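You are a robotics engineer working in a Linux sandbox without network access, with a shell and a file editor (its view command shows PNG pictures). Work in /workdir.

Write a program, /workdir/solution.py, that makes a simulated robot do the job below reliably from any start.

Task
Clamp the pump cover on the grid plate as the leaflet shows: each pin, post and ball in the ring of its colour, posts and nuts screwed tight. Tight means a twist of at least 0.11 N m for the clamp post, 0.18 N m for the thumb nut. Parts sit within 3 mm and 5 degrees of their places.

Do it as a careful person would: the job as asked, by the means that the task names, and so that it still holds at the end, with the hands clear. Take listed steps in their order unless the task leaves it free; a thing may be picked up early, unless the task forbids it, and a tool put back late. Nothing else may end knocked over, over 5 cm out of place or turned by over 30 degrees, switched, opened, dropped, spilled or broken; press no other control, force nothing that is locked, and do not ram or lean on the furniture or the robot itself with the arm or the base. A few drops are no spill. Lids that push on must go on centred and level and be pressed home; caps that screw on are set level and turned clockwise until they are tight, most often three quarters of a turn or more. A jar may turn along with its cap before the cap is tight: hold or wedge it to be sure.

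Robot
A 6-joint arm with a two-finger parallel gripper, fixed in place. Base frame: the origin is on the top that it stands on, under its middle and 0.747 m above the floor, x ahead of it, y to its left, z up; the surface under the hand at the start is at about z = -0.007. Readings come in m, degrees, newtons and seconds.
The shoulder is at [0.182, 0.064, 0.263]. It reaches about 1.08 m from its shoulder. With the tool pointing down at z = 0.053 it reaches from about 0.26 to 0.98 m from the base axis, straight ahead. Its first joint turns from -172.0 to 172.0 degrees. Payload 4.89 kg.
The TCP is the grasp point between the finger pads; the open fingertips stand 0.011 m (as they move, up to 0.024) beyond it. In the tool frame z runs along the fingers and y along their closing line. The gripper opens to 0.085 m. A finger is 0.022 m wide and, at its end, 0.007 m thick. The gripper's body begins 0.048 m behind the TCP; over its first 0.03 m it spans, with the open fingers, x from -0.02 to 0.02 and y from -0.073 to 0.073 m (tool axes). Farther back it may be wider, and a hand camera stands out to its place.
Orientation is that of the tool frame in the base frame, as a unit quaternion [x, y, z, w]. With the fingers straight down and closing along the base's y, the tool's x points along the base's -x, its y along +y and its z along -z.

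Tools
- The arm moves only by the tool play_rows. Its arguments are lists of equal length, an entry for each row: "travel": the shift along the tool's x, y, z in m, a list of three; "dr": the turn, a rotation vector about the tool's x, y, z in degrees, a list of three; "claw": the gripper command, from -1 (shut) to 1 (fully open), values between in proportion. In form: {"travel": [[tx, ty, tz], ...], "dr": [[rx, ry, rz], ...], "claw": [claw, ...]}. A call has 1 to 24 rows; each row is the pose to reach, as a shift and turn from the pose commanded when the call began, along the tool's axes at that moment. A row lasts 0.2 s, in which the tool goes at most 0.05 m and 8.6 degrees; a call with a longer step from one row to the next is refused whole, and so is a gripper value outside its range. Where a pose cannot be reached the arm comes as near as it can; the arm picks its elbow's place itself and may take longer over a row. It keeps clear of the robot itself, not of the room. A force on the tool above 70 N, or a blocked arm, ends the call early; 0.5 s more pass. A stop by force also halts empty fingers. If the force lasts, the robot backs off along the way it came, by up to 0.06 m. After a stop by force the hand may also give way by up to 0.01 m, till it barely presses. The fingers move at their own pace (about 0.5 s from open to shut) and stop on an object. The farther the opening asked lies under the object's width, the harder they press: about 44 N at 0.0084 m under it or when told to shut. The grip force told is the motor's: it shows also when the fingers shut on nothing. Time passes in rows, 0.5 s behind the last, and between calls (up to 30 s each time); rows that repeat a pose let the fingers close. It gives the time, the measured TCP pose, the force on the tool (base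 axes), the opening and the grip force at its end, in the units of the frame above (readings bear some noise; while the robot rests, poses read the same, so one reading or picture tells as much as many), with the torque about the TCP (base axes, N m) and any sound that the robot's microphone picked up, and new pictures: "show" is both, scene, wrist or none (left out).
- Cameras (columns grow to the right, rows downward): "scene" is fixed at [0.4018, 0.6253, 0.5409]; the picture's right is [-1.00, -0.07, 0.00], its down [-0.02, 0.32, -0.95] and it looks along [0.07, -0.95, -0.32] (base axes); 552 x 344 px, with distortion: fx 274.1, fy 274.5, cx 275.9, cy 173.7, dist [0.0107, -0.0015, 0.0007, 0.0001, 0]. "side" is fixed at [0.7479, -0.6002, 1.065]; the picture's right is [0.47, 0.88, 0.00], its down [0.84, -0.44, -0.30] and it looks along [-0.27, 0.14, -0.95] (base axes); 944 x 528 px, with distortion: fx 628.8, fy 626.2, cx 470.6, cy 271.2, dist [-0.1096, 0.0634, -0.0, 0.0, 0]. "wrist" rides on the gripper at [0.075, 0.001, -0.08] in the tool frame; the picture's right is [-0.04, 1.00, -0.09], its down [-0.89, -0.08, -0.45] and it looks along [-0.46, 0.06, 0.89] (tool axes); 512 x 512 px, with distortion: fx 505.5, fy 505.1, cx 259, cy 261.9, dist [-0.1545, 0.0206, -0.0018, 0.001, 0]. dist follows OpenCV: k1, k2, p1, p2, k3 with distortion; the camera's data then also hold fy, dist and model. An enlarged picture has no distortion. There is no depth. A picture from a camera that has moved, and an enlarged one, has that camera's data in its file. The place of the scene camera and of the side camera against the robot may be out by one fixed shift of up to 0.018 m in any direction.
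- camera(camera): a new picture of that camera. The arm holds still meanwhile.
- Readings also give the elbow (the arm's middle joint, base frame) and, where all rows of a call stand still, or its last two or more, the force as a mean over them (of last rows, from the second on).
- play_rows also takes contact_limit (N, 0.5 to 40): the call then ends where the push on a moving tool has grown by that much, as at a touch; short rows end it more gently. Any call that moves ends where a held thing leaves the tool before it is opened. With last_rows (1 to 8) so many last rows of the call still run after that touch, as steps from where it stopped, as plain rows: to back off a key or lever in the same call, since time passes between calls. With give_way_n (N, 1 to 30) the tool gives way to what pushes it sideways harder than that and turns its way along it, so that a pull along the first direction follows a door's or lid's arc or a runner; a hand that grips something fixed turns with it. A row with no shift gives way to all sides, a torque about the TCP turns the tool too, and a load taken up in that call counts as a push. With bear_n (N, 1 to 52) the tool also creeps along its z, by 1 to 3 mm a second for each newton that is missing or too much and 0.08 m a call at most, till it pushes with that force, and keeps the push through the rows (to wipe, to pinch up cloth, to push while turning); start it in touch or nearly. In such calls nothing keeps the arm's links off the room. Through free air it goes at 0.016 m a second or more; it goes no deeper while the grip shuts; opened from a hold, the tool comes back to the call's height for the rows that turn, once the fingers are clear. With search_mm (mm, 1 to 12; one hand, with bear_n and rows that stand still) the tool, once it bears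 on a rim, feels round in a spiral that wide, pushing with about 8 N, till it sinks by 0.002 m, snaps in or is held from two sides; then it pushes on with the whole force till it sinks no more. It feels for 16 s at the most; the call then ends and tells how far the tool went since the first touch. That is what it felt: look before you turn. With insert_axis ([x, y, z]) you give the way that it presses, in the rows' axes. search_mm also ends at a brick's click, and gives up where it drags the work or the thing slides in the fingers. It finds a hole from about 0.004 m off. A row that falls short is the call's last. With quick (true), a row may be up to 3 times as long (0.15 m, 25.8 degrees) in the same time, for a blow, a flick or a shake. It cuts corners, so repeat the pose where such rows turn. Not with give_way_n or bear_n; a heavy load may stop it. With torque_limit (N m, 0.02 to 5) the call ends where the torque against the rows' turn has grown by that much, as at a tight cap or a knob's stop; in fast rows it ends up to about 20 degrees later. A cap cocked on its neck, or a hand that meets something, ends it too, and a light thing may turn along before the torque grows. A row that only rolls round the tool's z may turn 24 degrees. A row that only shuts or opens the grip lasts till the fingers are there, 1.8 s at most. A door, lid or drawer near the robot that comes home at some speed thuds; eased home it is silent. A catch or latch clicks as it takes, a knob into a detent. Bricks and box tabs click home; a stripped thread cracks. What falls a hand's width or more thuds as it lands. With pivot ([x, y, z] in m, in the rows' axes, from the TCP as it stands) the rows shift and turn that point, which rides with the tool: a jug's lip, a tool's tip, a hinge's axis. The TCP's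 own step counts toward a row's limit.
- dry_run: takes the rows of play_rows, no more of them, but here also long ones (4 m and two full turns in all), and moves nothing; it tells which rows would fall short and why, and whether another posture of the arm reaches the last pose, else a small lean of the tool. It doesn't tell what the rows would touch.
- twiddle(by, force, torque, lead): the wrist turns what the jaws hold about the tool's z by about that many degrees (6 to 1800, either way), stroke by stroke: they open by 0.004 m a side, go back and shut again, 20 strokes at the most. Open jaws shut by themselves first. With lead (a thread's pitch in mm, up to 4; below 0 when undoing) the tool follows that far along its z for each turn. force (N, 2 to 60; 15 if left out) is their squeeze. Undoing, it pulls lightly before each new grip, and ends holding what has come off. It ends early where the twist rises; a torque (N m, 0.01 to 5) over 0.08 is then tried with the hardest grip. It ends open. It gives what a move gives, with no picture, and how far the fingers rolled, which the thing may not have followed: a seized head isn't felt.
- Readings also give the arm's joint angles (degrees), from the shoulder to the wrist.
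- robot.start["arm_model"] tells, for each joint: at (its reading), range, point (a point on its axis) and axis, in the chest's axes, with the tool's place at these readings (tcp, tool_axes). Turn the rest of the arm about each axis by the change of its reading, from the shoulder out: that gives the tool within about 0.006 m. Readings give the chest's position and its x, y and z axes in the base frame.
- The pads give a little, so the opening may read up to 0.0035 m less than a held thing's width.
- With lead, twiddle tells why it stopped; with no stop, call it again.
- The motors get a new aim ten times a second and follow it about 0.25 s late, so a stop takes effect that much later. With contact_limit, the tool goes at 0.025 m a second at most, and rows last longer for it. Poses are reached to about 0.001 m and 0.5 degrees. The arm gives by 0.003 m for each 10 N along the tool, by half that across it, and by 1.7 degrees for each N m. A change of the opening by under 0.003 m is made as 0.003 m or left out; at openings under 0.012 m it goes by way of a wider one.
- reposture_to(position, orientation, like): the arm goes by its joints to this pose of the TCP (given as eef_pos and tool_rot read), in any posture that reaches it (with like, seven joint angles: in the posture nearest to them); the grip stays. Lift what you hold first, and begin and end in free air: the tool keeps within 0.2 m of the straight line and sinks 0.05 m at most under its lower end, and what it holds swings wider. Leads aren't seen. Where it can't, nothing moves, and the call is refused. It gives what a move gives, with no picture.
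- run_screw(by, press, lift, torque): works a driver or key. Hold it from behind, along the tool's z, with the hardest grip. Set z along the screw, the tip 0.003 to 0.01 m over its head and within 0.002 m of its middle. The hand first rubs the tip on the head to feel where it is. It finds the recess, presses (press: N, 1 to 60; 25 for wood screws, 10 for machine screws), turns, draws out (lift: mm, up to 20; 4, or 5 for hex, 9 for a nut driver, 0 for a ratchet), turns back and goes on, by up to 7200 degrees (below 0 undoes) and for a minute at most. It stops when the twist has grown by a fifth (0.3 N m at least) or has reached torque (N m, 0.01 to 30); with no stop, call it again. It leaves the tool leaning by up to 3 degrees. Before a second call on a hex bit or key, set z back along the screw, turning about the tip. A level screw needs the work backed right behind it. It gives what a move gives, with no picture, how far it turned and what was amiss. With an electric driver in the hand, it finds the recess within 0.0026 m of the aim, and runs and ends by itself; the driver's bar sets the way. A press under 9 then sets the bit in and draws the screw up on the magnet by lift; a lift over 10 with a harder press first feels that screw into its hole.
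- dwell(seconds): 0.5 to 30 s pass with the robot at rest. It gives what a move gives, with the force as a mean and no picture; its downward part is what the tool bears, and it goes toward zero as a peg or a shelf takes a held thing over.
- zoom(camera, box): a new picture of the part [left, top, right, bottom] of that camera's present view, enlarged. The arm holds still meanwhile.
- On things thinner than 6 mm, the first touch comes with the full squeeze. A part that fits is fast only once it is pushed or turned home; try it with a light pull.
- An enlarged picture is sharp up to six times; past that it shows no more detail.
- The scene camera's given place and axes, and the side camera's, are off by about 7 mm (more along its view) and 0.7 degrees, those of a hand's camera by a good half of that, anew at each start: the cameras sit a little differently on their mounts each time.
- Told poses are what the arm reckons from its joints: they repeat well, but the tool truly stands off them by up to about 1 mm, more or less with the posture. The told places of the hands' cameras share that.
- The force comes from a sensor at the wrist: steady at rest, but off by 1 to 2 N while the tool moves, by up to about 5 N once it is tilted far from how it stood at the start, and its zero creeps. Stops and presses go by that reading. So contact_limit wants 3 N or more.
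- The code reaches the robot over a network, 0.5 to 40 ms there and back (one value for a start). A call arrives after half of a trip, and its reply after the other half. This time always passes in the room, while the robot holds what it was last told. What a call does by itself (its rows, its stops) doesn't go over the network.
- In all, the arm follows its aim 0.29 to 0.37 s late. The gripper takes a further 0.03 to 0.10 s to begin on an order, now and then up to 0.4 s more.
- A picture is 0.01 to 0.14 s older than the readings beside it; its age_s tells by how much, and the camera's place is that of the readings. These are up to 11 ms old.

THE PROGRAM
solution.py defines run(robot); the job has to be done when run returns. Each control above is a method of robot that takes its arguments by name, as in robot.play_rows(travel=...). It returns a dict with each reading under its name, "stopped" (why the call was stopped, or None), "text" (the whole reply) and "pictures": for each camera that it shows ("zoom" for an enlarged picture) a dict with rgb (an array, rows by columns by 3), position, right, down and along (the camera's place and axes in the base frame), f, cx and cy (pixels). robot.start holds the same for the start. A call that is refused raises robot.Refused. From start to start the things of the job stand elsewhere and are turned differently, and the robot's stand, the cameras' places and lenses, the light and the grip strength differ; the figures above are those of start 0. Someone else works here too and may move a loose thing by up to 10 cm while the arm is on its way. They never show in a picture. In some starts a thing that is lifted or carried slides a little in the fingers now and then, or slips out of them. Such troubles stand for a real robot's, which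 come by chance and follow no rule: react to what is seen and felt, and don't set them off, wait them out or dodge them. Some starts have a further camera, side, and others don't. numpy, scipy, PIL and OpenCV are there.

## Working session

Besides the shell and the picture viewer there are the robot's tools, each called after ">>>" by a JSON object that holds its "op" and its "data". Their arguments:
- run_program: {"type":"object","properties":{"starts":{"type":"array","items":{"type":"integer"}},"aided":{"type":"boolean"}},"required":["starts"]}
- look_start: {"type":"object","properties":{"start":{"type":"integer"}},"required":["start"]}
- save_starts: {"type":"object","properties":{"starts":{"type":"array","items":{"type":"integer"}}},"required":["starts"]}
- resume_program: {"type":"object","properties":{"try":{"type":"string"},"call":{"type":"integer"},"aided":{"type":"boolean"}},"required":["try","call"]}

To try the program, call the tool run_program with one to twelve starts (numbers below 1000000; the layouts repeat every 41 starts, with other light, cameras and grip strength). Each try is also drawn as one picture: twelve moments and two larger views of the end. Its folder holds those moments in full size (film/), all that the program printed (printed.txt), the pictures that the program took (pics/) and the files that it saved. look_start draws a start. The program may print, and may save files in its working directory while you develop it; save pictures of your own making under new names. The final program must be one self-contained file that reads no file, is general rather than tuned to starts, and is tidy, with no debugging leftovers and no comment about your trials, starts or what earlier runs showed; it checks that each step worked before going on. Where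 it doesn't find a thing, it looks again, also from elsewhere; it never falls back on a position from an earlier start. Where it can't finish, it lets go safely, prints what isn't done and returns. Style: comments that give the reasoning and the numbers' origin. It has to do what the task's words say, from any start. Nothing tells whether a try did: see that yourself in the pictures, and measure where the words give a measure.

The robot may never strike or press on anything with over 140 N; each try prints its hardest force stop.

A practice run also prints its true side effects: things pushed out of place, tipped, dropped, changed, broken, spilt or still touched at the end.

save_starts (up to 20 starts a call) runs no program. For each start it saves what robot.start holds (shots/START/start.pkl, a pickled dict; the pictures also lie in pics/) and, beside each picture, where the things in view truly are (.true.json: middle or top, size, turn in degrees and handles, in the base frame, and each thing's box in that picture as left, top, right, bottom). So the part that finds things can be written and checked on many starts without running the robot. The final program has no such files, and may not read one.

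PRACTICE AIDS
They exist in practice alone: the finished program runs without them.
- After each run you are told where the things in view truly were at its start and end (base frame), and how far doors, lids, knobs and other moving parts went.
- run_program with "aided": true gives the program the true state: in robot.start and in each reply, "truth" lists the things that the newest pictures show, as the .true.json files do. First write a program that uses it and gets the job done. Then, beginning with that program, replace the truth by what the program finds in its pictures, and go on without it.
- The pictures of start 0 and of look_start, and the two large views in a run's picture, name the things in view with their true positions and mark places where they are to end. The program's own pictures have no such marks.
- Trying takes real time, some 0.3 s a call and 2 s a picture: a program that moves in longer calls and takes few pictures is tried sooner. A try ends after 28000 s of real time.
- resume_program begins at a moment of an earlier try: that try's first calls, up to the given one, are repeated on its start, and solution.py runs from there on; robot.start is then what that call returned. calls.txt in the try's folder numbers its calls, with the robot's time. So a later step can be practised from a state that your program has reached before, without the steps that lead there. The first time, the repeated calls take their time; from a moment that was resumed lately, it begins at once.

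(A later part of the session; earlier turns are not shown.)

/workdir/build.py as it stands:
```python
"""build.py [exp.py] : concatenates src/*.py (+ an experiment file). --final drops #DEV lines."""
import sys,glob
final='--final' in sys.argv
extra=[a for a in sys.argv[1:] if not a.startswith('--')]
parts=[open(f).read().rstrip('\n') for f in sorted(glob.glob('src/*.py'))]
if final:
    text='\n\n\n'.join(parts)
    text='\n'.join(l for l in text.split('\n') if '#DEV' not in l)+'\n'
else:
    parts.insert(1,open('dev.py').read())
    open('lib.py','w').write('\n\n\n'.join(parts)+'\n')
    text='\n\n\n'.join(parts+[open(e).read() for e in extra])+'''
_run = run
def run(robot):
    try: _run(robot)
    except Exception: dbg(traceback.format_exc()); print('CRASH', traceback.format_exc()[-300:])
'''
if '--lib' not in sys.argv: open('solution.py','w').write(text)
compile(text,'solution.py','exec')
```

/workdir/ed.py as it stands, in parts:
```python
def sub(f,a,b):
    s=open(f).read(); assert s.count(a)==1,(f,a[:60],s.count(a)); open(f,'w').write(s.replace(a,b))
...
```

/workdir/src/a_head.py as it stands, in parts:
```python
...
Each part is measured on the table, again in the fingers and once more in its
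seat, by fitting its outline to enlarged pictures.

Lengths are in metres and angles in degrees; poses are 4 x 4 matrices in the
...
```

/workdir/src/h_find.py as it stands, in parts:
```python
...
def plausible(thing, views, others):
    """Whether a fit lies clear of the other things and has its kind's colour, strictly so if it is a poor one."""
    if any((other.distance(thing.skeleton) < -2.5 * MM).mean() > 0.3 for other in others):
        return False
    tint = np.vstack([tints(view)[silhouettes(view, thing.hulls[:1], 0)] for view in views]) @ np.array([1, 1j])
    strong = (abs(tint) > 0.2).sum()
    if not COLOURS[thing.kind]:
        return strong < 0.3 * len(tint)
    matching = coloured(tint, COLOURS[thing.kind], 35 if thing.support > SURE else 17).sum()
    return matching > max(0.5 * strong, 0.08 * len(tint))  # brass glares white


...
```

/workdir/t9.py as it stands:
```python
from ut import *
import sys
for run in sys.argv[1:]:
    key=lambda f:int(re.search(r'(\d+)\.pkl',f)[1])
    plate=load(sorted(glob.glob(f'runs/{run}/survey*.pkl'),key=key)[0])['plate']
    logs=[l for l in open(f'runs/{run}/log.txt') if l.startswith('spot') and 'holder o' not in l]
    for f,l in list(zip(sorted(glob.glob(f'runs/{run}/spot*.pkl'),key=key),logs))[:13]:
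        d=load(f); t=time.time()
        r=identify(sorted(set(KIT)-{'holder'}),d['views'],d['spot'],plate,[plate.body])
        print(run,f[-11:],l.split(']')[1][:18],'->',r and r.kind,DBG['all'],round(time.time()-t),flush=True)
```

```bash
cd /workdir && export OMP_NUM_THREADS=1 OPENBLAS_NUM_THREADS=1 && python3 - <<'E'
from ed import *
sub('src/h_find.py','''    return matching > max(0.5 * strong, 0.08 * len(tint))  # brass glares white
''','''    least = 0.08 if thing.kind == "nut" else 0.25  # brass glares white, and the ball mirrors a little of any colour
    return matching > max(0.5 * strong, least * len(tint))
''')
sub('src/a_head.py','''seat, by fitting its outline to enlarged pictures.
''','''seat, by fitting its outline to enlarged pictures.  If the leaflet stands where
the shoulder swings, it is slid aside first and back to its place at the end.
''')
E
python3 build.py && python3 t9.py 035_start22 | cut -c1-170 | tail -4; python3 build.py --final; wc solution.py; grep -n "DBG\|dbg\|snap(\|keep(\|trace(\|DEV\|time\.\|pickle\|open(" solution.py; awk 'length>118' solution.py | wc -l; python3 -m pyflakes solution.py 2>&1 | head; cat src/d_plate.py; sed -n 106,200p src/e_shapes.py
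```

```text
035_start22 spot218.pkl  #0 cover o=[ 819. -> cover [('ball', 0.24), ('cover', 0.79)] 2
035_start22 spot227.pkl  #0 ball o=[ 452.2 -> ball [('ball', 0.61), ('ball', 0.43), ('cover', 0.18)] 10
035_start22 spot237.pkl  None [ -> clamp arm [('clamp arm', 0.91), ('nut', 0.37), ('rest pin', 0.31)] 2
035_start22 spot251.pkl  None [ -> None [('nut', 0.21), ('rest pin', 0.2), ('rest pin', 0.18), ('cover', 0.19)] 10
  2080  12702 101813 solution.py
0
python3.13: No module named pyflakes
# --------------------------------------------------------------------- plate

# The kit is drawn to a 30 mm grid; all its sizes scale with the pitch that is measured.
PITCH = 30 * MM
GRID = np.array([(i, j, 0.0) for i in range(-3, 4) for j in range(-2, 3)])
HOLE_RADIUS = 4.9 * MM
RING_RADIUS = 12 * MM


class Plate:
    """The grid plate: its frame lies on the top face at the middle hole, x along its length."""

    def __init__(self, frame, scale):
        self.frame, self.scale = frame, scale
        self.rings = {}  # colour -> hole numbers

    @property
    def holes(self):
        return apply(self.frame, GRID * PITCH * self.scale)

    @property
    def middle(self):
        return self.frame[:3, 3]

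    @property
    def table(self):
        """The height of the table, which the plate is bolted onto."""
        return self.middle[2] - 14 * MM * self.scale

    @property
    def body(self):
        return Thing("plate", self.frame, self.scale)

    def around_holes(self, radius, count=24):
        return self.holes[:, None] + circle(count) * radius * self.scale


def dark_spots(view):
    """Pixels of round spots of a hole's size that are darker than all their surroundings."""
    value = log_image(view.rgb.max(2), 1.0)
    smooth = cv2.GaussianBlur(value, (0, 0), 2.0)
    pixels = np.argwhere(smooth == ndimage.minimum_filter(smooth, 7))[:, ::-1]
    rims = view.on_level(pixels, 0.0)[:, None] + circle(16) * 1.7 * HOLE_RADIUS
    depth = np.percentile(sample(value, view.project(rims)), 15, axis=1) - sample(value, pixels)
    return pixels[depth > 0.15]


def guess_plate(view):
    """The plate from one picture, taken to lie at z = 0, and how many of its holes show."""
    pixels = dark_spots(view)
    if len(pixels) < 10:
        return None, 0
    spots = view.on_level(pixels, 0.0) @ [1, 1j, 0]
    pairs = cKDTree(np.column_stack([spots.real, spots.imag])).query_pairs(1.15 * PITCH)
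    best, most = None, 0
    for a, b in sorted(pairs):
        origin, step = spots[a], spots[b] - spots[a]
        if abs(step) < 0.8 * PITCH:
            continue
        for reach in (1.6, 3.2, 8.0):  # grow a square lattice from this pair
            cells = (spots - origin) / step
            near = (abs(cells - cells.round()) < 0.16) & (abs(cells) < reach)
            if len(np.unique(cells[near].round())) < 4:
                break
            step, origin = np.linalg.lstsq(np.vander(cells[near].round(), 2), spots[near], rcond=None)[0]
        else:
            for quarter in (1, 1j):
                found = np.unique((cells[near] / quarter).round())
                middles = (GRID @ [1, 1j, 0])[:, None]
                within = (abs((found - middles).real) < 3.5) & (abs((found - middles).imag) < 2.5)
                count = within.sum(1)
                if count.max() > most:
                    middle = origin + step * quarter * middles[count.argmax(), 0]
                    frame = shift(middle.real, middle.imag) @ turn("z", np.angle(step * quarter, True))
                    best, most = Plate(frame, abs(step) / PITCH), int(count.max())
    return best, most


def hole_pixels(view, plate, doubt):
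    """Numbers and exact pixels of the holes that show, sought within `doubt` of their places."""
    value = log_image(view.rgb.max(2), 0.8)
    linear = np.exp(value)
    guess = view.project(plate.holes)
    spokes = view.project(plate.around_holes(HOLE_RADIUS)) - guess[:, None]
    span = np.linspace(-1, 1, 21) * doubt / view.pixel_size(plate.middle)
    offsets = np.array(list(itertools.product(span, span)))
    trial = guess[None, :, None] + offsets[:, None, None]
    contrast = sample(value, trial + 1.35 * spokes[:, ::3]) - sample(value, trial + 0.6 * spokes[:, ::3])
    centres = guess + offsets[np.clip(contrast, -0.4, 0.4).sum((1, 2)).argmax()]

    radii = np.linspace(0.5, 1.5, 41)
    basis = np.column_stack([circle(24)[:, :2], np.ones(24)])
    for _ in range(3):  # each spoke's edge is the centroid of its steepest rise
        rays = centres[:, None, None] + spokes[:, :, None] * radii[:, None]
        rise = np.gradient(sample(linear, rays), axis=2)
        rise = np.maximum(rise - 0.5 * rise.max(2, keepdims=True), 1e-9)
        edges = (rise * radii).sum(2) / rise.sum(2)
        fit = np.linalg.lstsq(basis, edges.T, rcond=None)[0]
        centres = centres + fit[0][:, None] * spokes[:, 0] + fit[1][:, None] * spokes[:, 6]
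    round_enough = ((edges - (basis @ fit).T).std(1) < 0.05) & (abs(fit[2] - 1) < 0.2)
    good = round_enough & view.holds(rays).all((1, 2))
    return np.flatnonzero(good), centres[good]


def anchored(view, plate):
    """The view, slid so that the plate's holes in it lie where they should."""
    holes, pixels = hole_pixels(view, plate, 2.5 * MM)
    if len(holes) < 3:
        return view
    return view.slid(np.median(pixels - view.project(plate.holes[holes]), axis=0))


def adjust(plate, sightings):
    """Fit the plate, and the camera's seat on its bracket, to (view, holes, pixels) sightings.

    Returns the plate, the further mount correction and the median miss in metres.
    """
    def unpack(x):
        frame = moved(plate.frame, x[:3]) @ turn("z", np.degrees(x[3]))
        return Plate(frame, plate.scale + x[4]), pose(x[5:8], rotation_matrix(x[8:11]))

    def misses(x):
        fitted, mount = unpack(x)
        result = []
        for (view, numbers, pixels), wobble in zip(sightings, x[11:].reshape(-1, 6)):
            camera = moved(view.frame, wobble[:3]) @ pose(axes=rotation_matrix(wobble[3:])) @ mount
            local = apply(inverse(camera), fitted.holes[numbers])
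            seen = view.rays(pixels) @ view.frame[:3, :3]
            result.append((local[:, :2] - seen[:, :2] * local[:, 2:] / seen[:, 2:]).ravel())
        return np.concatenate(result)

    # Expected errors: the mount's and the told poses' from the robot's description.
    spread = np.array([4 * MM] * 3 + [0.01] * 3 + ([0.3 * MM] * 3 + [0.0005] * 3) * len(sightings))
    fit = least_squares(lambda x: np.concatenate([misses(x) / (0.08 * MM), x[5:] / spread]),
                        np.zeros(5 + len(spread)), loss="soft_l1", f_scale=2.0, x_scale=1e-3)
    DBG['wobble'] = fit.x[11:].reshape(-1, 6)  #DEV
    return (*unpack(fit.x), float(np.median(abs(misses(fit.x)))))


HUES = {"red": 3, "orange": 32, "yellow": 54, "green": 131, "blue": 211}


def hue_gap(tint, colour):
    return abs(wrapped(np.angle(tint, True) - HUES[colour]))


RINGS = {"red": 1, "green": 1, "yellow": 1, "blue": 2, "white": 1}


def read_rings(view, plate):
    """The holes that have a ring, by its colour, or None. Glare pales the rings, so they go by rank."""
    ring, bare = plate.around_holes(8.5 * MM), plate.around_holes(15 * MM)
    value = log_image(view.rgb.max(2), 1.0)
    brighter = sample(value, view.project(ring)) - sample(value, view.project(bare))
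    tint = tint_at(view, ring)
    rings = {}
    for colour, count in RINGS.items():
        merit = np.median(abs(tint) * (hue_gap(tint, colour) < 25) if colour in HUES else brighter / 3, axis=1)
        merit[sum(rings.values(), [])] = 0
        rings[colour] = np.argsort(-merit)[:count].tolist()
        if merit[rings[colour]].min() < 0.07:
            return None
    return rings
ROUND = ("red post", "green post", "locating pin", "rest pin", "ball", "nut")
# The ways to lay each kind on the table, the handiest first; from 40 degrees a clamp arm falls flat.
RESTS = {kind: [np.eye(4), turn("y", 90)] for kind in ROUND}
RESTS.update({"red post": [turn("y", 90)], "green post": [turn("y", 90)],
              "clamp arm": [turn("x", tilt) for tilt in (0, 40, 90)],
              "cover": [turn("x", tilt) for tilt in (0, 90, 180)], "holder": [np.eye(4)]})


class Thing:
    """A shape at a pose."""

    def __init__(self, kind, frame, scale):
        self.kind, self.frame, self.scale = kind, frame, scale
        self.solids = SHAPES[kind]
        self.support = 0.0  # the share of its outline that the pictures bore out

    def at(self, frame):
        return Thing(self.kind, frame, self.scale)

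    def point(self, x=0.0, y=0.0, z=0.0):
        return apply(self.frame, np.array([x, y, z]) * MM * self.scale)

    @property
    def axis(self):
        return self.frame[:3, 2]

    def edges(self, eye):
        local_eye = apply(inverse(self.frame), eye) / (MM * self.scale)
        edges = np.vstack([edge for solid in self.solids for edge in solid.edges(local_eye)])
        return apply(self.frame, edges[:, :3] * MM * self.scale), edges[:, 3:] @ self.frame[:3, :3].T

    @property
    def hulls(self):
        """For each solid, points that span it."""
        return [apply(self.frame, hull_of(solid) * MM * self.scale) for solid in self.solids]

    @property
    def skeleton(self):
        return np.vstack(self.hulls)

    @property
    def middle(self):
        local = apply(inverse(self.frame), self.skeleton)
        return apply(self.frame, (local.min(0) + local.max(0)) / 2)

    def resting(self, place, height):
        """The same thing with its middle over a place and its lowest point at this height."""
        return self.at(moved(self.frame, np.append((place - self.middle)[:2], height - self.skeleton[:, 2].min())))

    def trued(self, within=4.0):
        """The same thing exactly upright or lying if it is nearly so; a fit's tilt is a few degrees off."""
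        frame = frame_along(self.point(), self.axis) if self.kind in ROUND else self.frame
        for axis in (*frame[:3, :3].T, *-frame[:3, :3].T):
            if angle_between(axis, UP) < within:
                frame = pose(self.middle, rotation_matrix(np.cross(axis, UP))) @ pose(-self.middle) @ frame
        return self.at(frame)

    def surroundings(self, margin):
        """Points that span the thing and a margin round it, to frame a picture with."""
        return (self.skeleton[::4, None] + margin * np.vstack([np.eye(3), -np.eye(3)])).reshape(-1, 3)

    def distance(self, points):
        local = apply(inverse(self.frame), points) / (MM * self.scale)
        return np.min([solid.distance(local) for solid in self.solids], axis=0) * MM * self.scale

    def hides(self, points, eye):
        """Which points this thing hides from the eye, by stepping along the lines of sight."""
        sights = unit(eye - points)
        along = np.full(len(points), 0.8 * MM)
        hidden = np.zeros(len(points), bool)
        for _ in range(12):
            gap = self.distance(points + sights * along[:, None])
            hidden |= gap < -0.05 * MM
            along += np.maximum(1.2 * gap, 2 * MM)
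        return hidden


def behind_fingers(view, points, margin=0.5 * MM):
    """Which points the fingers and their links hide, as boxes in the tool frame."""
    to_tool = inverse(view.tool)
    eye, ends = apply(to_tool, view.eye), apply(to_tool, points)
    half, tip = view.opening / 2, finger_reach(view.opening)
    boxes = [((-11 * MM, half, tip - 38 * MM), (11 * MM, half + 14 * MM, tip)),
             ((-19 * MM, half / 2, -0.1), (19 * MM, half + 34 * MM, tip - 38 * MM))]
    hidden = np.zeros(ends.shape[:-1], bool)
    for (low, high), mirror in itertools.product(boxes, ([1, 1, 1], [1, -1, 1])):
        sights = (ends - eye) * mirror + 1e-12
        first = (np.array(low) - margin - eye * mirror) / sights
        second = (np.array(high) + margin - eye * mirror) / sights
        enter, leave = np.minimum(first, second).max(-1), np.maximum(first, second).min(-1)
        hidden |= (enter < leave) & (enter < 1) & (leave > 0)
    return hidden
```

```bash
cd /workdir && cat > lint.py <<'E'
import ast,collections,builtins,symtable
src=open('solution.py').read(); t=ast.parse(src)
uses=collections.Counter()
for n in ast.walk(t):
    if isinstance(n,ast.Name) and isinstance(n.ctx,ast.Load): uses[n.id]+=1
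    if isinstance(n,ast.Attribute) and isinstance(n.ctx,ast.Load): uses[n.attr]+=1
for n in ast.walk(t):
    if isinstance(n,(ast.FunctionDef,ast.ClassDef)) and not uses[n.name] and n.name not in('__init__','run'): print('unused def',n.name)
    if isinstance(n,ast.Attribute) and isinstance(n.ctx,ast.Store) and not uses[n.attr]: print('unused attr',n.attr)
    if isinstance(n,ast.FunctionDef):
        loads={m.id for m in ast.walk(n) if isinstance(m,ast.Name) and isinstance(m.ctx,ast.Load)}
        for m in ast.walk(n):
            name=m.id if isinstance(m,ast.Name) and isinstance(m.ctx,ast.Store) else m.arg if isinstance(m,ast.arg) else None
            if name and name not in loads and name not in('_','self'): print('unused local',n.name,name)
top=symtable.symtable(src,'s','exec'); G={s.get_name() for s in top.get_symbols() if s.is_assigned() or s.is_imported() or s.is_namespace()}
print('unused globals',[g for g in G if not uses[g]])
def walk(tb):
    for s in tb.get_symbols():
        if s.is_global() and s.get_name() not in G and not hasattr(builtins,s.get_name()): print('UNDEFINED',tb.get_name(),s.get_name())
    for c in tb.get_children(): walk(c)
walk(top)
E
python3 lint.py; grep -n -i "start [0-9]\|trial\|earlier run\|practice" solution.py | grep "#\|\"\"\""; cp solution.py old/final_036.py
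```

```text
unused local edges eye
unused local work attempt
unused local work attempt
unused local tidy_up attempt
unused globals ['run']
```

>>> {"op": "run_program", "data": {"starts": [29,30,31,32,33,34,35,36,37,38,39,40]}}

```text
start 29: the program ran to its end; ended at 1361 s after 474 calls; force stops 0; side effects: none; picture: runs/036_start29/film.png
truly, at the start (base frame, m): locating pin middle [0.495, -0.094, 0.011], turned -38.0 degrees; locating pin middle [0.507, -0.199, 0.011], turned 59.0 degrees; rest pin middle [0.476, -0.385, 0.006], turned 174.0 degrees; tooling ball middle [0.637, -0.179, 0.02], turned -127.0 degrees; pump cover middle [0.726, -0.115, 0.004], turned -126.0 degrees; clamp arm middle [0.955, -0.347, -0.005], turned 112.0 degrees; clamp arm middle [0.727, -0.348, -0.005], turned 125.0 degrees; clamp post middle [0.566, -0.145, 0.001], turned -85.0 degrees; thumb nut middle [0.806, -0.013, -0.001], turned -126.0 degrees; clamp post middle [0.62, -0.111, 0.001], turned -97.0 degrees; thumb nut middle [0.822, -0.248, -0.001], turned -91.0 degrees; fixture leaflet middle [0.505, 0.049, 0.13], turned 5.0 degrees
truly, at the end (base frame, m): locating pin middle [0.598, -0.282, 0.014], turned 13.0 degrees; locating pin middle [0.541, -0.288, 0.014], turned 141.0 degrees; rest pin middle [0.566, -0.257, 0.009], turned -49.0 degrees; tooling ball middle [0.632, -0.337, 0.023], turned -20.0 degrees; pump cover middle [0.569, -0.274, 0.039], turned 6.0 degrees; clamp arm middle [0.503, -0.292, 0.042], turned 7.0 degrees; clamp arm middle [0.636, -0.28, 0.042], turned -173.0 degrees; clamp post middle [0.483, -0.294, 0.025], turned 92.0 degrees; thumb nut middle [0.483, -0.294, 0.056], turned 164.0 degrees; clamp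 post middle [0.656, -0.277, 0.025], turned 46.0 degrees; thumb nut middle [0.656, -0.277, 0.056], turned 99.0 degrees; fixture leaflet middle [0.506, 0.05, 0.13], turned 4.0 degrees; pin holder middle [0.27, -0.276, -0.001], turned 5.0 degrees
The cover is clamped.

start 30: the program ran to its end; ended at 1558 s after 560 calls; force stops 0; side effects: none; picture: runs/036_start30/film.png
truly, at the start (base frame, m): locating pin middle [0.4, -0.258, 0.013], turned -114.0 degrees; locating pin middle [0.544, -0.285, 0.013], turned -99.0 degrees; rest pin middle [0.226, -0.266, 0.008], turned -72.0 degrees; tooling ball middle [0.28, -0.255, 0.022], turned 83.0 degrees; pump cover middle [0.842, -0.007, 0.005], turned -156.0 degrees; clamp arm middle [0.853, -0.105, -0.003], turned -40.0 degrees; clamp arm middle [0.472, 0.003, -0.003], turned 112.0 degrees; clamp post middle [0.462, 0.003, 0.012], turned -118.0 degrees; thumb nut middle [0.774, -0.124, 0.001], turned -85.0 degrees; clamp post middle [0.528, -0.23, 0.003], turned 35.0 degrees; thumb nut middle [0.619, 0.071, 0.001], turned -56.0 degrees; pin holder middle [0.323, -0.078, 0.001], turned 55.0 degrees
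truly, at the end (base frame, m): locating pin middle [0.574, -0.096, 0.016], turned 139.0 degrees; locating pin middle [0.516, -0.109, 0.016], turned 3.0 degrees; rest pin middle [0.538, -0.073, 0.011], turned -179.0 degrees; tooling ball middle [0.615, -0.147, 0.025], turned -53.0 degrees; pump cover middle [0.543, -0.091, 0.041], turned 12.0 degrees; clamp arm middle [0.48, -0.116, 0.044], turned 13.0 degrees; clamp arm middle [0.61, -0.088, 0.044], turned -167.0 degrees; clamp post middle [0.459, -0.121, 0.027], turned 93.0 degrees; thumb nut middle [0.631, -0.083, 0.058], turned 149.0 degrees; clamp post middle [0.631, -0.083, 0.027], turned 55.0 degrees; thumb nut middle [0.459, -0.121, 0.058], turned 99.0 degrees; pin holder middle [0.323, -0.078, 0.001], turned 55.0 degrees
The cover is clamped.

start 31: the program ran to its end; ended at 1408 s after 537 calls; force stops 0; side effects: none; picture: runs/036_start31/film.png
truly, at the start (base frame, m): locating pin middle [0.436, -0.311, 0.017], turned 62.0 degrees; locating pin middle [0.601, -0.395, 0.017], turned -115.0 degrees; rest pin middle [0.238, -0.364, 0.012], turned 23.0 degrees; tooling ball middle [0.507, -0.077, 0.026], turned -63.0 degrees; pump cover middle [0.889, -0.171, 0.01], turned -6.0 degrees; clamp arm middle [0.841, -0.408, 0.002], turned -171.0 degrees; clamp arm middle [0.725, -0.387, 0.002], turned 80.0 degrees; clamp post middle [0.359, -0.067, 0.007], turned -166.0 degrees; thumb nut middle [0.705, -0.109, 0.006], turned 138.0 degrees; clamp post middle [0.612, -0.13, 0.007], turned 128.0 degrees; thumb nut middle [0.757, -0.175, 0.006], turned 92.0 degrees; fixture leaflet middle [0.601, 0.092, 0.121], turned 7.0 degrees; pin holder middle [0.308, -0.201, 0.005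], turned -4.0 degrees
truly, at the end (base frame, m): locating pin middle [0.531, -0.257, 0.02], turned -171.0 degrees; locating pin middle [0.587, -0.262, 0.02], turned -11.0 degrees; rest pin middle [0.562, -0.231, 0.015], turned -52.0 degrees; tooling ball middle [0.612, -0.319, 0.029], turned 96.0 degrees; pump cover middle [0.56, -0.249, 0.044], turned -5.0 degrees; clamp arm middle [0.496, -0.254, 0.047], turned -4.0 degrees; clamp arm middle [0.623, -0.264, 0.047], turned 177.0 degrees; clamp post middle [0.476, -0.253, 0.031], turned 70.0 degrees; thumb nut middle [0.476, -0.253, 0.06], turned 22.0 degrees; clamp post middle [0.644, -0.265, 0.031], turned 7.0 degrees; thumb nut middle [0.644, -0.265, 0.06], turned -76.0 degrees; pin holder middle [0.308, -0.201, 0.005], turned -4.0 degrees
The cover is clamped.

start 32: the program ran to its end; ended at 1421 s after 530 calls; force stops 0; side effects: none; picture: runs/036_start32/film.png
truly, at the start (base frame, m): locating pin middle [0.533, -0.125, 0.017], turned 70.0 degrees; locating pin middle [0.397, -0.139, 0.017], turned 0.0 degrees; rest pin middle [0.623, -0.395, 0.013], turned -49.0 degrees; tooling ball middle [0.462, -0.377, 0.026], turned 26.0 degrees; pump cover middle [0.693, -0.376, 0.01], turned -176.0 degrees; clamp arm middle [0.876, -0.343, 0.002], turned -113.0 degrees; clamp arm middle [0.975, -0.241, 0.002], turned -100.0 degrees; clamp post middle [0.341, -0.33, 0.008], turned 10.0 degrees; thumb nut middle [0.669, -0.116, 0.006], turned -159.0 degrees; clamp post middle [0.587, -0.351, 0.007], turned -79.0 degrees; thumb nut middle [0.826, -0.105, 0.006], turned 22.0 degrees; fixture leaflet middle [0.534, 0.074, 0.126], turned 3.0 degrees
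truly, at the end (base frame, m): locating pin middle [0.536, -0.265, 0.02], turned -43.0 degrees; locating pin middle [0.592, -0.257, 0.02], turned -14.0 degrees; rest pin middle [0.56, -0.233, 0.015], turned 177.0 degrees; tooling ball middle [0.627, -0.308, 0.029], turned -41.0 degrees; pump cover middle [0.563, -0.251, 0.044], turned 8.0 degrees; clamp arm middle [0.628, -0.252, 0.047], turned -172.0 degrees; clamp arm middle [0.5, -0.27, 0.047], turned 8.0 degrees; clamp post middle [0.481, -0.272, 0.031], turned -117.0 degrees; thumb nut middle [0.647, -0.249, 0.06], turned 179.0 degrees; clamp post middle [0.647, -0.249, 0.031], turned 66.0 degrees; thumb nut middle [0.481, -0.272, 0.06], turned -42.0 degrees; fixture leaflet middle [0.534, 0.074, 0.126], turned 3.0 degrees; pin holder middle [0.306, -0.256, 0.006], turned 8.0 degrees
The cover is clamped.

start 33: the program ran to its end; ended at 1524 s after 553 calls; force stops 0; side effects: none; picture: runs/036_start33/film.png
truly, at the start (base frame, m): locating pin middle [0.319, -0.343, 0.017], turned 37.0 degrees; locating pin middle [0.412, -0.416, 0.017], turned -107.0 degrees; rest pin middle [0.36, -0.305, 0.012], turned 136.0 degrees; tooling ball middle [0.148, -0.397, 0.026], turned 169.0 degrees; pump cover middle [0.768, -0.113, 0.01], turned -176.0 degrees; clamp arm middle [0.696, -0.197, 0.001], turned 144.0 degrees; clamp arm middle [0.847, -0.202, 0.001], turned -82.0 degrees; clamp post middle [0.201, -0.388, 0.007], turned -103.0 degrees; thumb nut middle [0.958, -0.241, 0.006], turned -166.0 degrees; clamp post middle [0.515, -0.077, 0.007], turned -118.0 degrees; thumb nut middle [0.681, -0.373, 0.006], turned -102.0 degrees; fixture leaflet middle [0.416, 0.083,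 0.126], turned 13.0 degrees; pin holder middle [0.256, -0.219, 0.005], turned -18.0 degrees
truly, at the end (base frame, m): locating pin middle [0.53, -0.258, 0.02], turned 136.0 degrees; locating pin middle [0.474, -0.268, 0.02], turned 35.0 degrees; rest pin middle [0.497, -0.236, 0.015], turned -74.0 degrees; tooling ball middle [0.568, -0.31, 0.029], turned -27.0 degrees; pump cover middle [0.5, -0.253, 0.044], turned 10.0 degrees; clamp arm middle [0.566, -0.252, 0.047], turned -171.0 degrees; clamp arm middle [0.439, -0.276, 0.047], turned 8.0 degrees; clamp post middle [0.418, -0.279, 0.031], turned 139.0 degrees; thumb nut middle [0.418, -0.279, 0.061], turned -39.0 degrees; clamp post middle [0.586, -0.249, 0.031], turned 59.0 degrees; thumb nut middle [0.586, -0.249, 0.061], turned 129.0 degrees; fixture leaflet middle [0.418, 0.083, 0.126], turned 13.0 degrees; cylinder leaflet middle [0.367, 0.496, 0.126], turned -170.0 degrees
The cover is clamped.

start 34: the program ran to its end; ended at 1489 s after 508 calls; force stops 0; side effects: none; picture: runs/036_start34/film.png
truly, at the start (base frame, m): locating pin middle [0.366, -0.781, 0.018], turned -53.0 degrees; locating pin middle [0.394, -0.655, 0.018], turned -164.0 degrees; rest pin middle [0.454, -0.93, 0.013], turned 173.0 degrees; tooling ball middle [0.344, -0.52, 0.028], turned 26.0 degrees; pump cover middle [0.512, -0.092, 0.011], turned -69.0 degrees; clamp arm middle [0.559, -0.264, 0.002], turned 63.0 degrees; clamp arm middle [0.394, -0.292, 0.002], turned -38.0 degrees; clamp post middle [0.59, -0.557, 0.008], turned -55.0 degrees; thumb nut middle [0.41, -0.367, 0.006], turned -61.0 degrees; clamp post middle [0.3, -0.65, 0.008], turned 57.0 degrees; thumb nut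 middle [0.287, -0.339, 0.006], turned 142.0 degrees
truly, at the end (base frame, m): 
The cover is clamped.

start 35: the program ran to its end; ended at 1495 s after 595 calls; force stops 0; side effects: none; picture: runs/036_start35/film.png
truly, at the start (base frame, m): locating pin middle [0.771, -0.635, 0.012], turned 30.0 degrees; locating pin middle [0.717, -0.248, 0.0], turned 129.0 degrees; rest pin middle [0.507, -0.511, 0.007], turned 72.0 degrees; tooling ball middle [0.465, -0.419, 0.022], turned 0.0 degrees; pump cover middle [0.351, -0.174, 0.005], turned -33.0 degrees; clamp arm middle [0.449, -0.19, -0.004], turned -113.0 degrees; clamp arm middle [0.416, -0.036, -0.004], turned 17.0 degrees; clamp post middle [0.633, -0.553, 0.002], turned -59.0 degrees; thumb nut middle [0.558, 0.025, 0.001], turned -108.0 degrees; clamp post middle [0.794, -0.463, 0.002], turned 133.0 degrees; thumb nut middle [0.523, -0.129, 0.001], turned -16.0 degrees
truly, at the end (base frame, m): locating pin middle [0.613, -0.313, 0.015], turned 46.0 degrees; locating pin middle [0.578, -0.267, 0.015], turned -138.0 degrees; rest pin middle [0.572, -0.307, 0.01], turned 56.0 degrees; tooling ball middle [0.606, -0.209, 0.024], turned -36.0 degrees; pump cover middle [0.586, -0.297, 0.04], turned 127.0 degrees; clamp arm middle [0.556, -0.237, 0.043], turned -52.0 degrees; clamp arm middle [0.635, -0.343, 0.043], turned 128.0 degrees; clamp post middle [0.648, -0.359, 0.026], turned 64.0 degrees; thumb nut middle [0.648, -0.359, 0.057], turned 43.0 degrees; clamp post middle [0.543, -0.22, 0.026], turned 20.0 degrees; thumb nut middle [0.543, -0.22, 0.057], turned 134.0 degrees; pin holder middle [0.722, -0.53, 0.0], turned -57.0 degrees
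Setback: the ball is not in the fingers.
The cover is clamped.

start 36: the program ran to its end; ended at 1515 s after 543 calls; force stops 0; side effects: none; picture: runs/036_start36/film.png
truly, at the start (base frame, m): locating pin middle [0.552, -0.29, 0.011], turned -47.0 degrees; locating pin middle [0.198, -0.095, 0.011], turned -8.0 degrees; rest pin middle [0.572, -0.075, 0.007], turned 72.0 degrees; tooling ball middle [0.287, -0.024, 0.021], turned -31.0 degrees; pump cover middle [0.785, -0.19, 0.004], turned -93.0 degrees; clamp arm middle [0.954, -0.082, -0.005], turned 18.0 degrees; clamp arm middle [0.65, -0.356, -0.005], turned -42.0 degrees; clamp post middle [0.437, -0.074, 0.001], turned 174.0 degrees; thumb nut middle [0.962, -0.172, 0.0], turned 91.0 degrees; clamp post middle [0.456, -0.26, 0.001], turned 66.0 degrees; thumb nut middle [0.823, -0.37, 0.0], turned -27.0 degrees; fixture leaflet middle [0.473, 0.109, 0.124], turned 0.0 degrees
truly, at the end (base frame, m): locating pin middle [0.564, -0.194, 0.014], turned -122.0 degrees; locating pin middle [0.623, -0.194, 0.014], turned 47.0 degrees; rest pin middle [0.593, -0.164, 0.009], turned 125.0 degrees; tooling ball middle [0.654, -0.252, 0.024], turned -147.0 degrees; pump cover middle [0.594, -0.183, 0.039], turned 1.0 degrees; clamp arm middle [0.527, -0.196, 0.043], turned -1.0 degrees; clamp arm middle [0.661, -0.194, 0.043], turned -178.0 degrees; clamp post middle [0.506, -0.195, 0.026], turned -82.0 degrees; thumb nut middle [0.506, -0.195, 0.057], turned -114.0 degrees; clamp post middle [0.682, -0.193, 0.026], turned -77.0 degrees; thumb nut middle [0.682, -0.193, 0.057], turned 115.0 degrees; pin holder middle [0.378, -0.158, -0.001], turned -30.0 degrees
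The cover is clamped.

start 37: the program ran to its end; ended at 1427 s after 541 calls; force stops 0; side effects: none; picture: runs/036_start37/film.png
truly, at the start (base frame, m): locating pin middle [0.197, -0.566, 0.014], turned -143.0 degrees; locating pin middle [0.358, -0.637, 0.014], turned 178.0 degrees; rest pin middle [0.368, -0.355, 0.01], turned -67.0 degrees; tooling ball middle [0.219, -0.19, 0.023], turned 120.0 degrees; pump cover middle [0.601, -0.718, 0.007], turned -159.0 degrees; clamp arm middle [0.492, -0.45, -0.001], turned 21.0 degrees; clamp arm middle [0.663, -0.557, -0.001], turned -28.0 degrees; clamp post middle [0.31, -0.327, 0.004], turned 107.0 degrees; thumb nut middle [0.421, -0.651, 0.003], turned 15.0 degrees; clamp post middle [0.026, -0.393, 0.004], turned -47.0 degrees; thumb nut middle [0.495, -0.518, 0.003], turned -46.0 degrees; pin holder middle [0.177, -0.364, 0.002], turned -58.0 degrees
truly, at the end (base frame, m): locating pin middle [0.308, -0.5, 0.017], turned 115.0 degrees; locating pin middle [0.356, -0.53, 0.017], turned 121.0 degrees; rest pin middle [0.348, -0.491, 0.012], turned 151.0 degrees; tooling ball middle [0.35, -0.593, 0.026], turned 44.0 degrees; pump cover middle [0.338, -0.506, 0.041], turned -32.0 degrees; clamp arm middle [0.387, -0.55, 0.044], turned 148.0 degrees; clamp arm middle [0.278, -0.481, 0.044], turned -32.0 degrees; clamp post middle [0.261, -0.469, 0.028], turned 137.0 degrees; thumb nut middle [0.404, -0.56, 0.058], turned -51.0 degrees; clamp post middle [0.404, -0.56, 0.028], turned 92.0 degrees; thumb nut middle [0.261, -0.469, 0.058], turned -20.0 degrees; pin holder middle [0.177, -0.364, 0.002], turned -58.0 degrees; fixture leaflet middle [0.525, -0.246, 0.135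], turned -39.0 degrees
Setback: the clamp arm does not sit right.
The cover is clamped.

start 38: the program ran to its end; ended at 1582 s after 604 calls; force stops 0; side effects: none; picture: runs/036_start38/film.png
truly, at the start (base frame, m): locating pin middle [0.303, -0.737, 0.0], turned -89.0 degrees; locating pin middle [0.266, -0.52, 0.012], turned 132.0 degrees; rest pin middle [0.22, -0.88, 0.007], turned -128.0 degrees; tooling ball middle [0.235, -0.577, 0.021], turned 139.0 degrees; pump cover middle [0.313, -0.261, 0.005], turned -96.0 degrees; clamp arm middle [0.391, -0.416, -0.004], turned 161.0 degrees; clamp arm middle [0.348, -0.154, -0.004], turned -145.0 degrees; clamp post middle [0.224, -0.729, 0.002], turned 3.0 degrees; thumb nut middle [0.554, -0.291, 0.0], turned 88.0 degrees; clamp post middle [0.496, -0.639, 0.002], turned 87.0 degrees; thumb nut middle [0.457, -0.514, 0.0], turned -60.0 degrees
truly, at the end (base frame, m): locating pin middle [0.358, -0.586, 0.014], turned 153.0 degrees; locating pin middle [0.356, -0.643, 0.014], turned -92.0 degrees; rest pin middle [0.329, -0.613, 0.01], turned 93.0 degrees; tooling ball middle [0.416, -0.561, 0.024], turned -125.0 degrees; pump cover middle [0.346, -0.614, 0.038], turned 87.0 degrees; clamp arm middle [0.361, -0.551, 0.041], turned -92.0 degrees; clamp arm middle [0.355, -0.678, 0.041], turned 88.0 degrees; clamp post middle [0.353, -0.699, 0.025], turned 104.0 degrees; thumb nut middle [0.353, -0.699, 0.055], turned 88.0 degrees; clamp post middle [0.361, -0.531, 0.025], turned -17.0 degrees; thumb nut middle [0.361, -0.531, 0.055], turned -28.0 degrees
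Setback: the clamp arm is no longer where it was.
Setback: the nut is not in the fingers.
The cover is clamped.

start 39: the program ran to its end; ended at 1476 s after 574 calls; force stops 0; side effects: none; picture: runs/036_start39/film.png
truly, at the start (base frame, m): locating pin middle [0.569, -0.405, 0.018], turned -174.0 degrees; locating pin middle [0.401, -0.592, 0.018], turned -84.0 degrees; rest pin middle [0.445, -0.84, 0.014], turned 108.0 degrees; tooling ball middle [0.628, -0.484, 0.028], turned -120.0 degrees; pump cover middle [0.322, -0.137, 0.011], turned -10.0 degrees; clamp arm middle [0.574, -0.311, 0.003], turned -136.0 degrees; clamp arm middle [0.357, -0.264, 0.003], turned 46.0 degrees; clamp post middle [0.281, -0.683, 0.009], turned 19.0 degrees; thumb nut middle [0.282, -0.456, 0.007], turned 177.0 degrees; clamp post middle [0.536, -0.643, 0.009], turned -137.0 degrees; thumb nut middle [0.431, -0.28, 0.007], turned 134.0 degrees; fixture leaflet middle [0.146, -0.552, 0.141], turned 92.0 degrees; pin holder middle [0.415, -0.711, 0.007], turned 102.0 degrees
truly, at the end (base frame, m): locating pin middle [0.444, -0.417, 0.021], turned 157.0 degrees; locating pin middle [0.452, -0.473, 0.021], turned 0.0 degrees; rest pin middle [0.42, -0.449, 0.017], turned -128.0 degrees; tooling ball middle [0.496, -0.381, 0.03], turned 119.0 degrees; pump cover middle [0.437, -0.447, 0.045], turned 98.0 degrees; clamp arm middle [0.458, -0.508, 0.048], turned 98.0 degrees; clamp arm middle [0.439, -0.381, 0.048], turned -82.0 degrees; clamp post middle [0.46, -0.529, 0.032], turned 107.0 degrees; thumb nut middle [0.46, -0.529, 0.062], turned -90.0 degrees; clamp post middle [0.436, -0.361, 0.032], turned 122.0 degrees; thumb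 nut middle [0.436, -0.361, 0.062], turned -70.0 degrees
Setback: the cover is not in the fingers.
The cover is clamped.

start 40: the simulator could not run this start; take another
```

```bash
cd /workdir; ls runs/036_start34 runs/036_start34/film; ls runs/036_start34/pics | wc -l;  ls runs/036_start34/pics | head -8; head -5 runs/036_start34/calls.txt; grep -il "thud\|crack" runs/036_*/calls.txt
```

```text
runs/036_start34:
calls.txt
film
film.png
pics
printed.txt
solution.py

runs/036_start34/film:
00_0s.png
01_41s.png
02_73s.png
03_111s.png
04_170s.png
05_244s.png
06_364s.png
07_580s.png
08_794s.png
09_1054s.png
10_1176s.png
11_1489s.png
262
000_scene.json
000_scene.png
000_side.json
000_side.png
000_wrist.json
000_wrist.png
005_wrist.json
005_wrist.png
1 1.1 s play_rows
2 6.6 s play_rows
3 10.3 s play_rows
4 10.3 s camera
5 12.6 s play_rows
```

View /workdir/runs/036_start34/film.png

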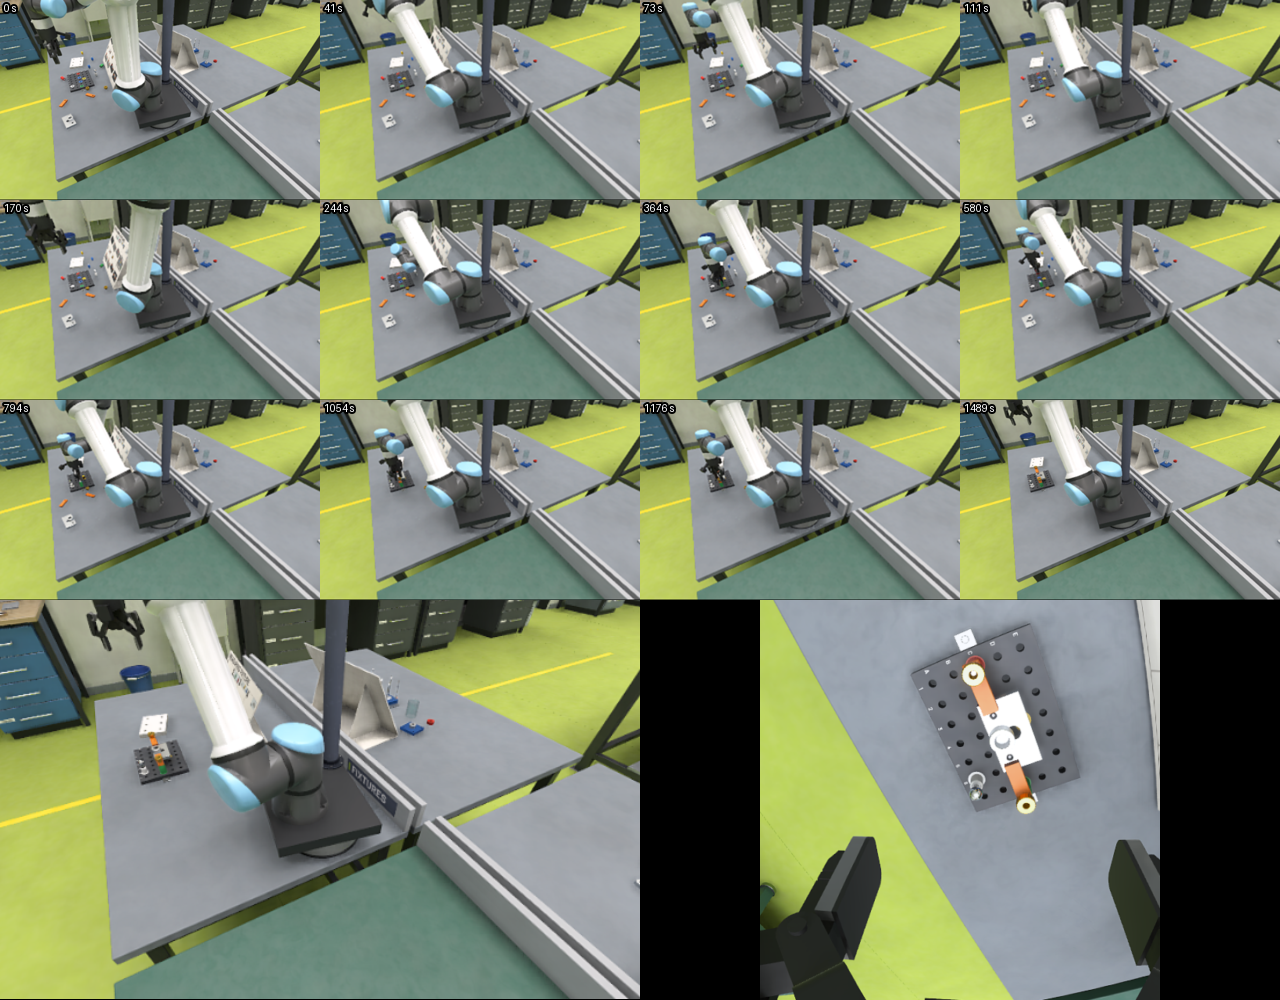

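```bash
cd /workdir && export OMP_NUM_THREADS=1 OPENBLAS_NUM_THREADS=1 && cat > t11.py <<'E'
import cv2,glob,numpy as np,json,re
rows=[]
for s in range(29,40):
    fs=sorted(glob.glob(f'runs/036_start{s}/film/*.png'))
    a,b=(cv2.resize(cv2.imread(f),(520,325),interpolation=cv2.INTER_AREA) for f in (fs[0],fs[-1]))
    ga,gb=(cv2.cvtColor(i,cv2.COLOR_BGR2GRAY) for i in (a,b))
    m=np.ascontiguousarray(np.dstack([gb,gb,ga])); cv2.putText(m,str(s),(4,20),0,0.7,(0,255,255),2); rows.append(m)
rows.append(rows[0]*0)
cv2.imwrite('view/a.png',np.vstack([np.hstack(rows[i:i+3]) for i in range(0,12,3)]))
# leaflets: the early wrist picture with most fine print
sift=cv2.SIFT_create(); ims=[]
for s in range(29,40):
    fs=sorted(glob.glob(f'runs/036_start{s}/pics/*_wrist.png'))[:22]
    def score(f):
        im=cv2.imread(f); g=cv2.cvtColor(im,cv2.COLOR_BGR2GRAY); w=cv2.blur(im.min(2),(21,21))
        return sum(w[int(k.pt[1]),int(k.pt[0])]>130 for k in sift.detect(g))
    f=max(fs,key=score); im=cv2.imread(f); cv2.putText(im,f'{s} {f[-13:-10]}',(4,20),0,0.7,(255,0,255),2); ims.append(im)
ims.append(ims[0]*0)
cv2.imwrite('view/b.png',np.vstack([np.hstack(ims[i:i+4]) for i in range(0,12,4)]))
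E
python3 t11.py
```

```text
(no output)
```

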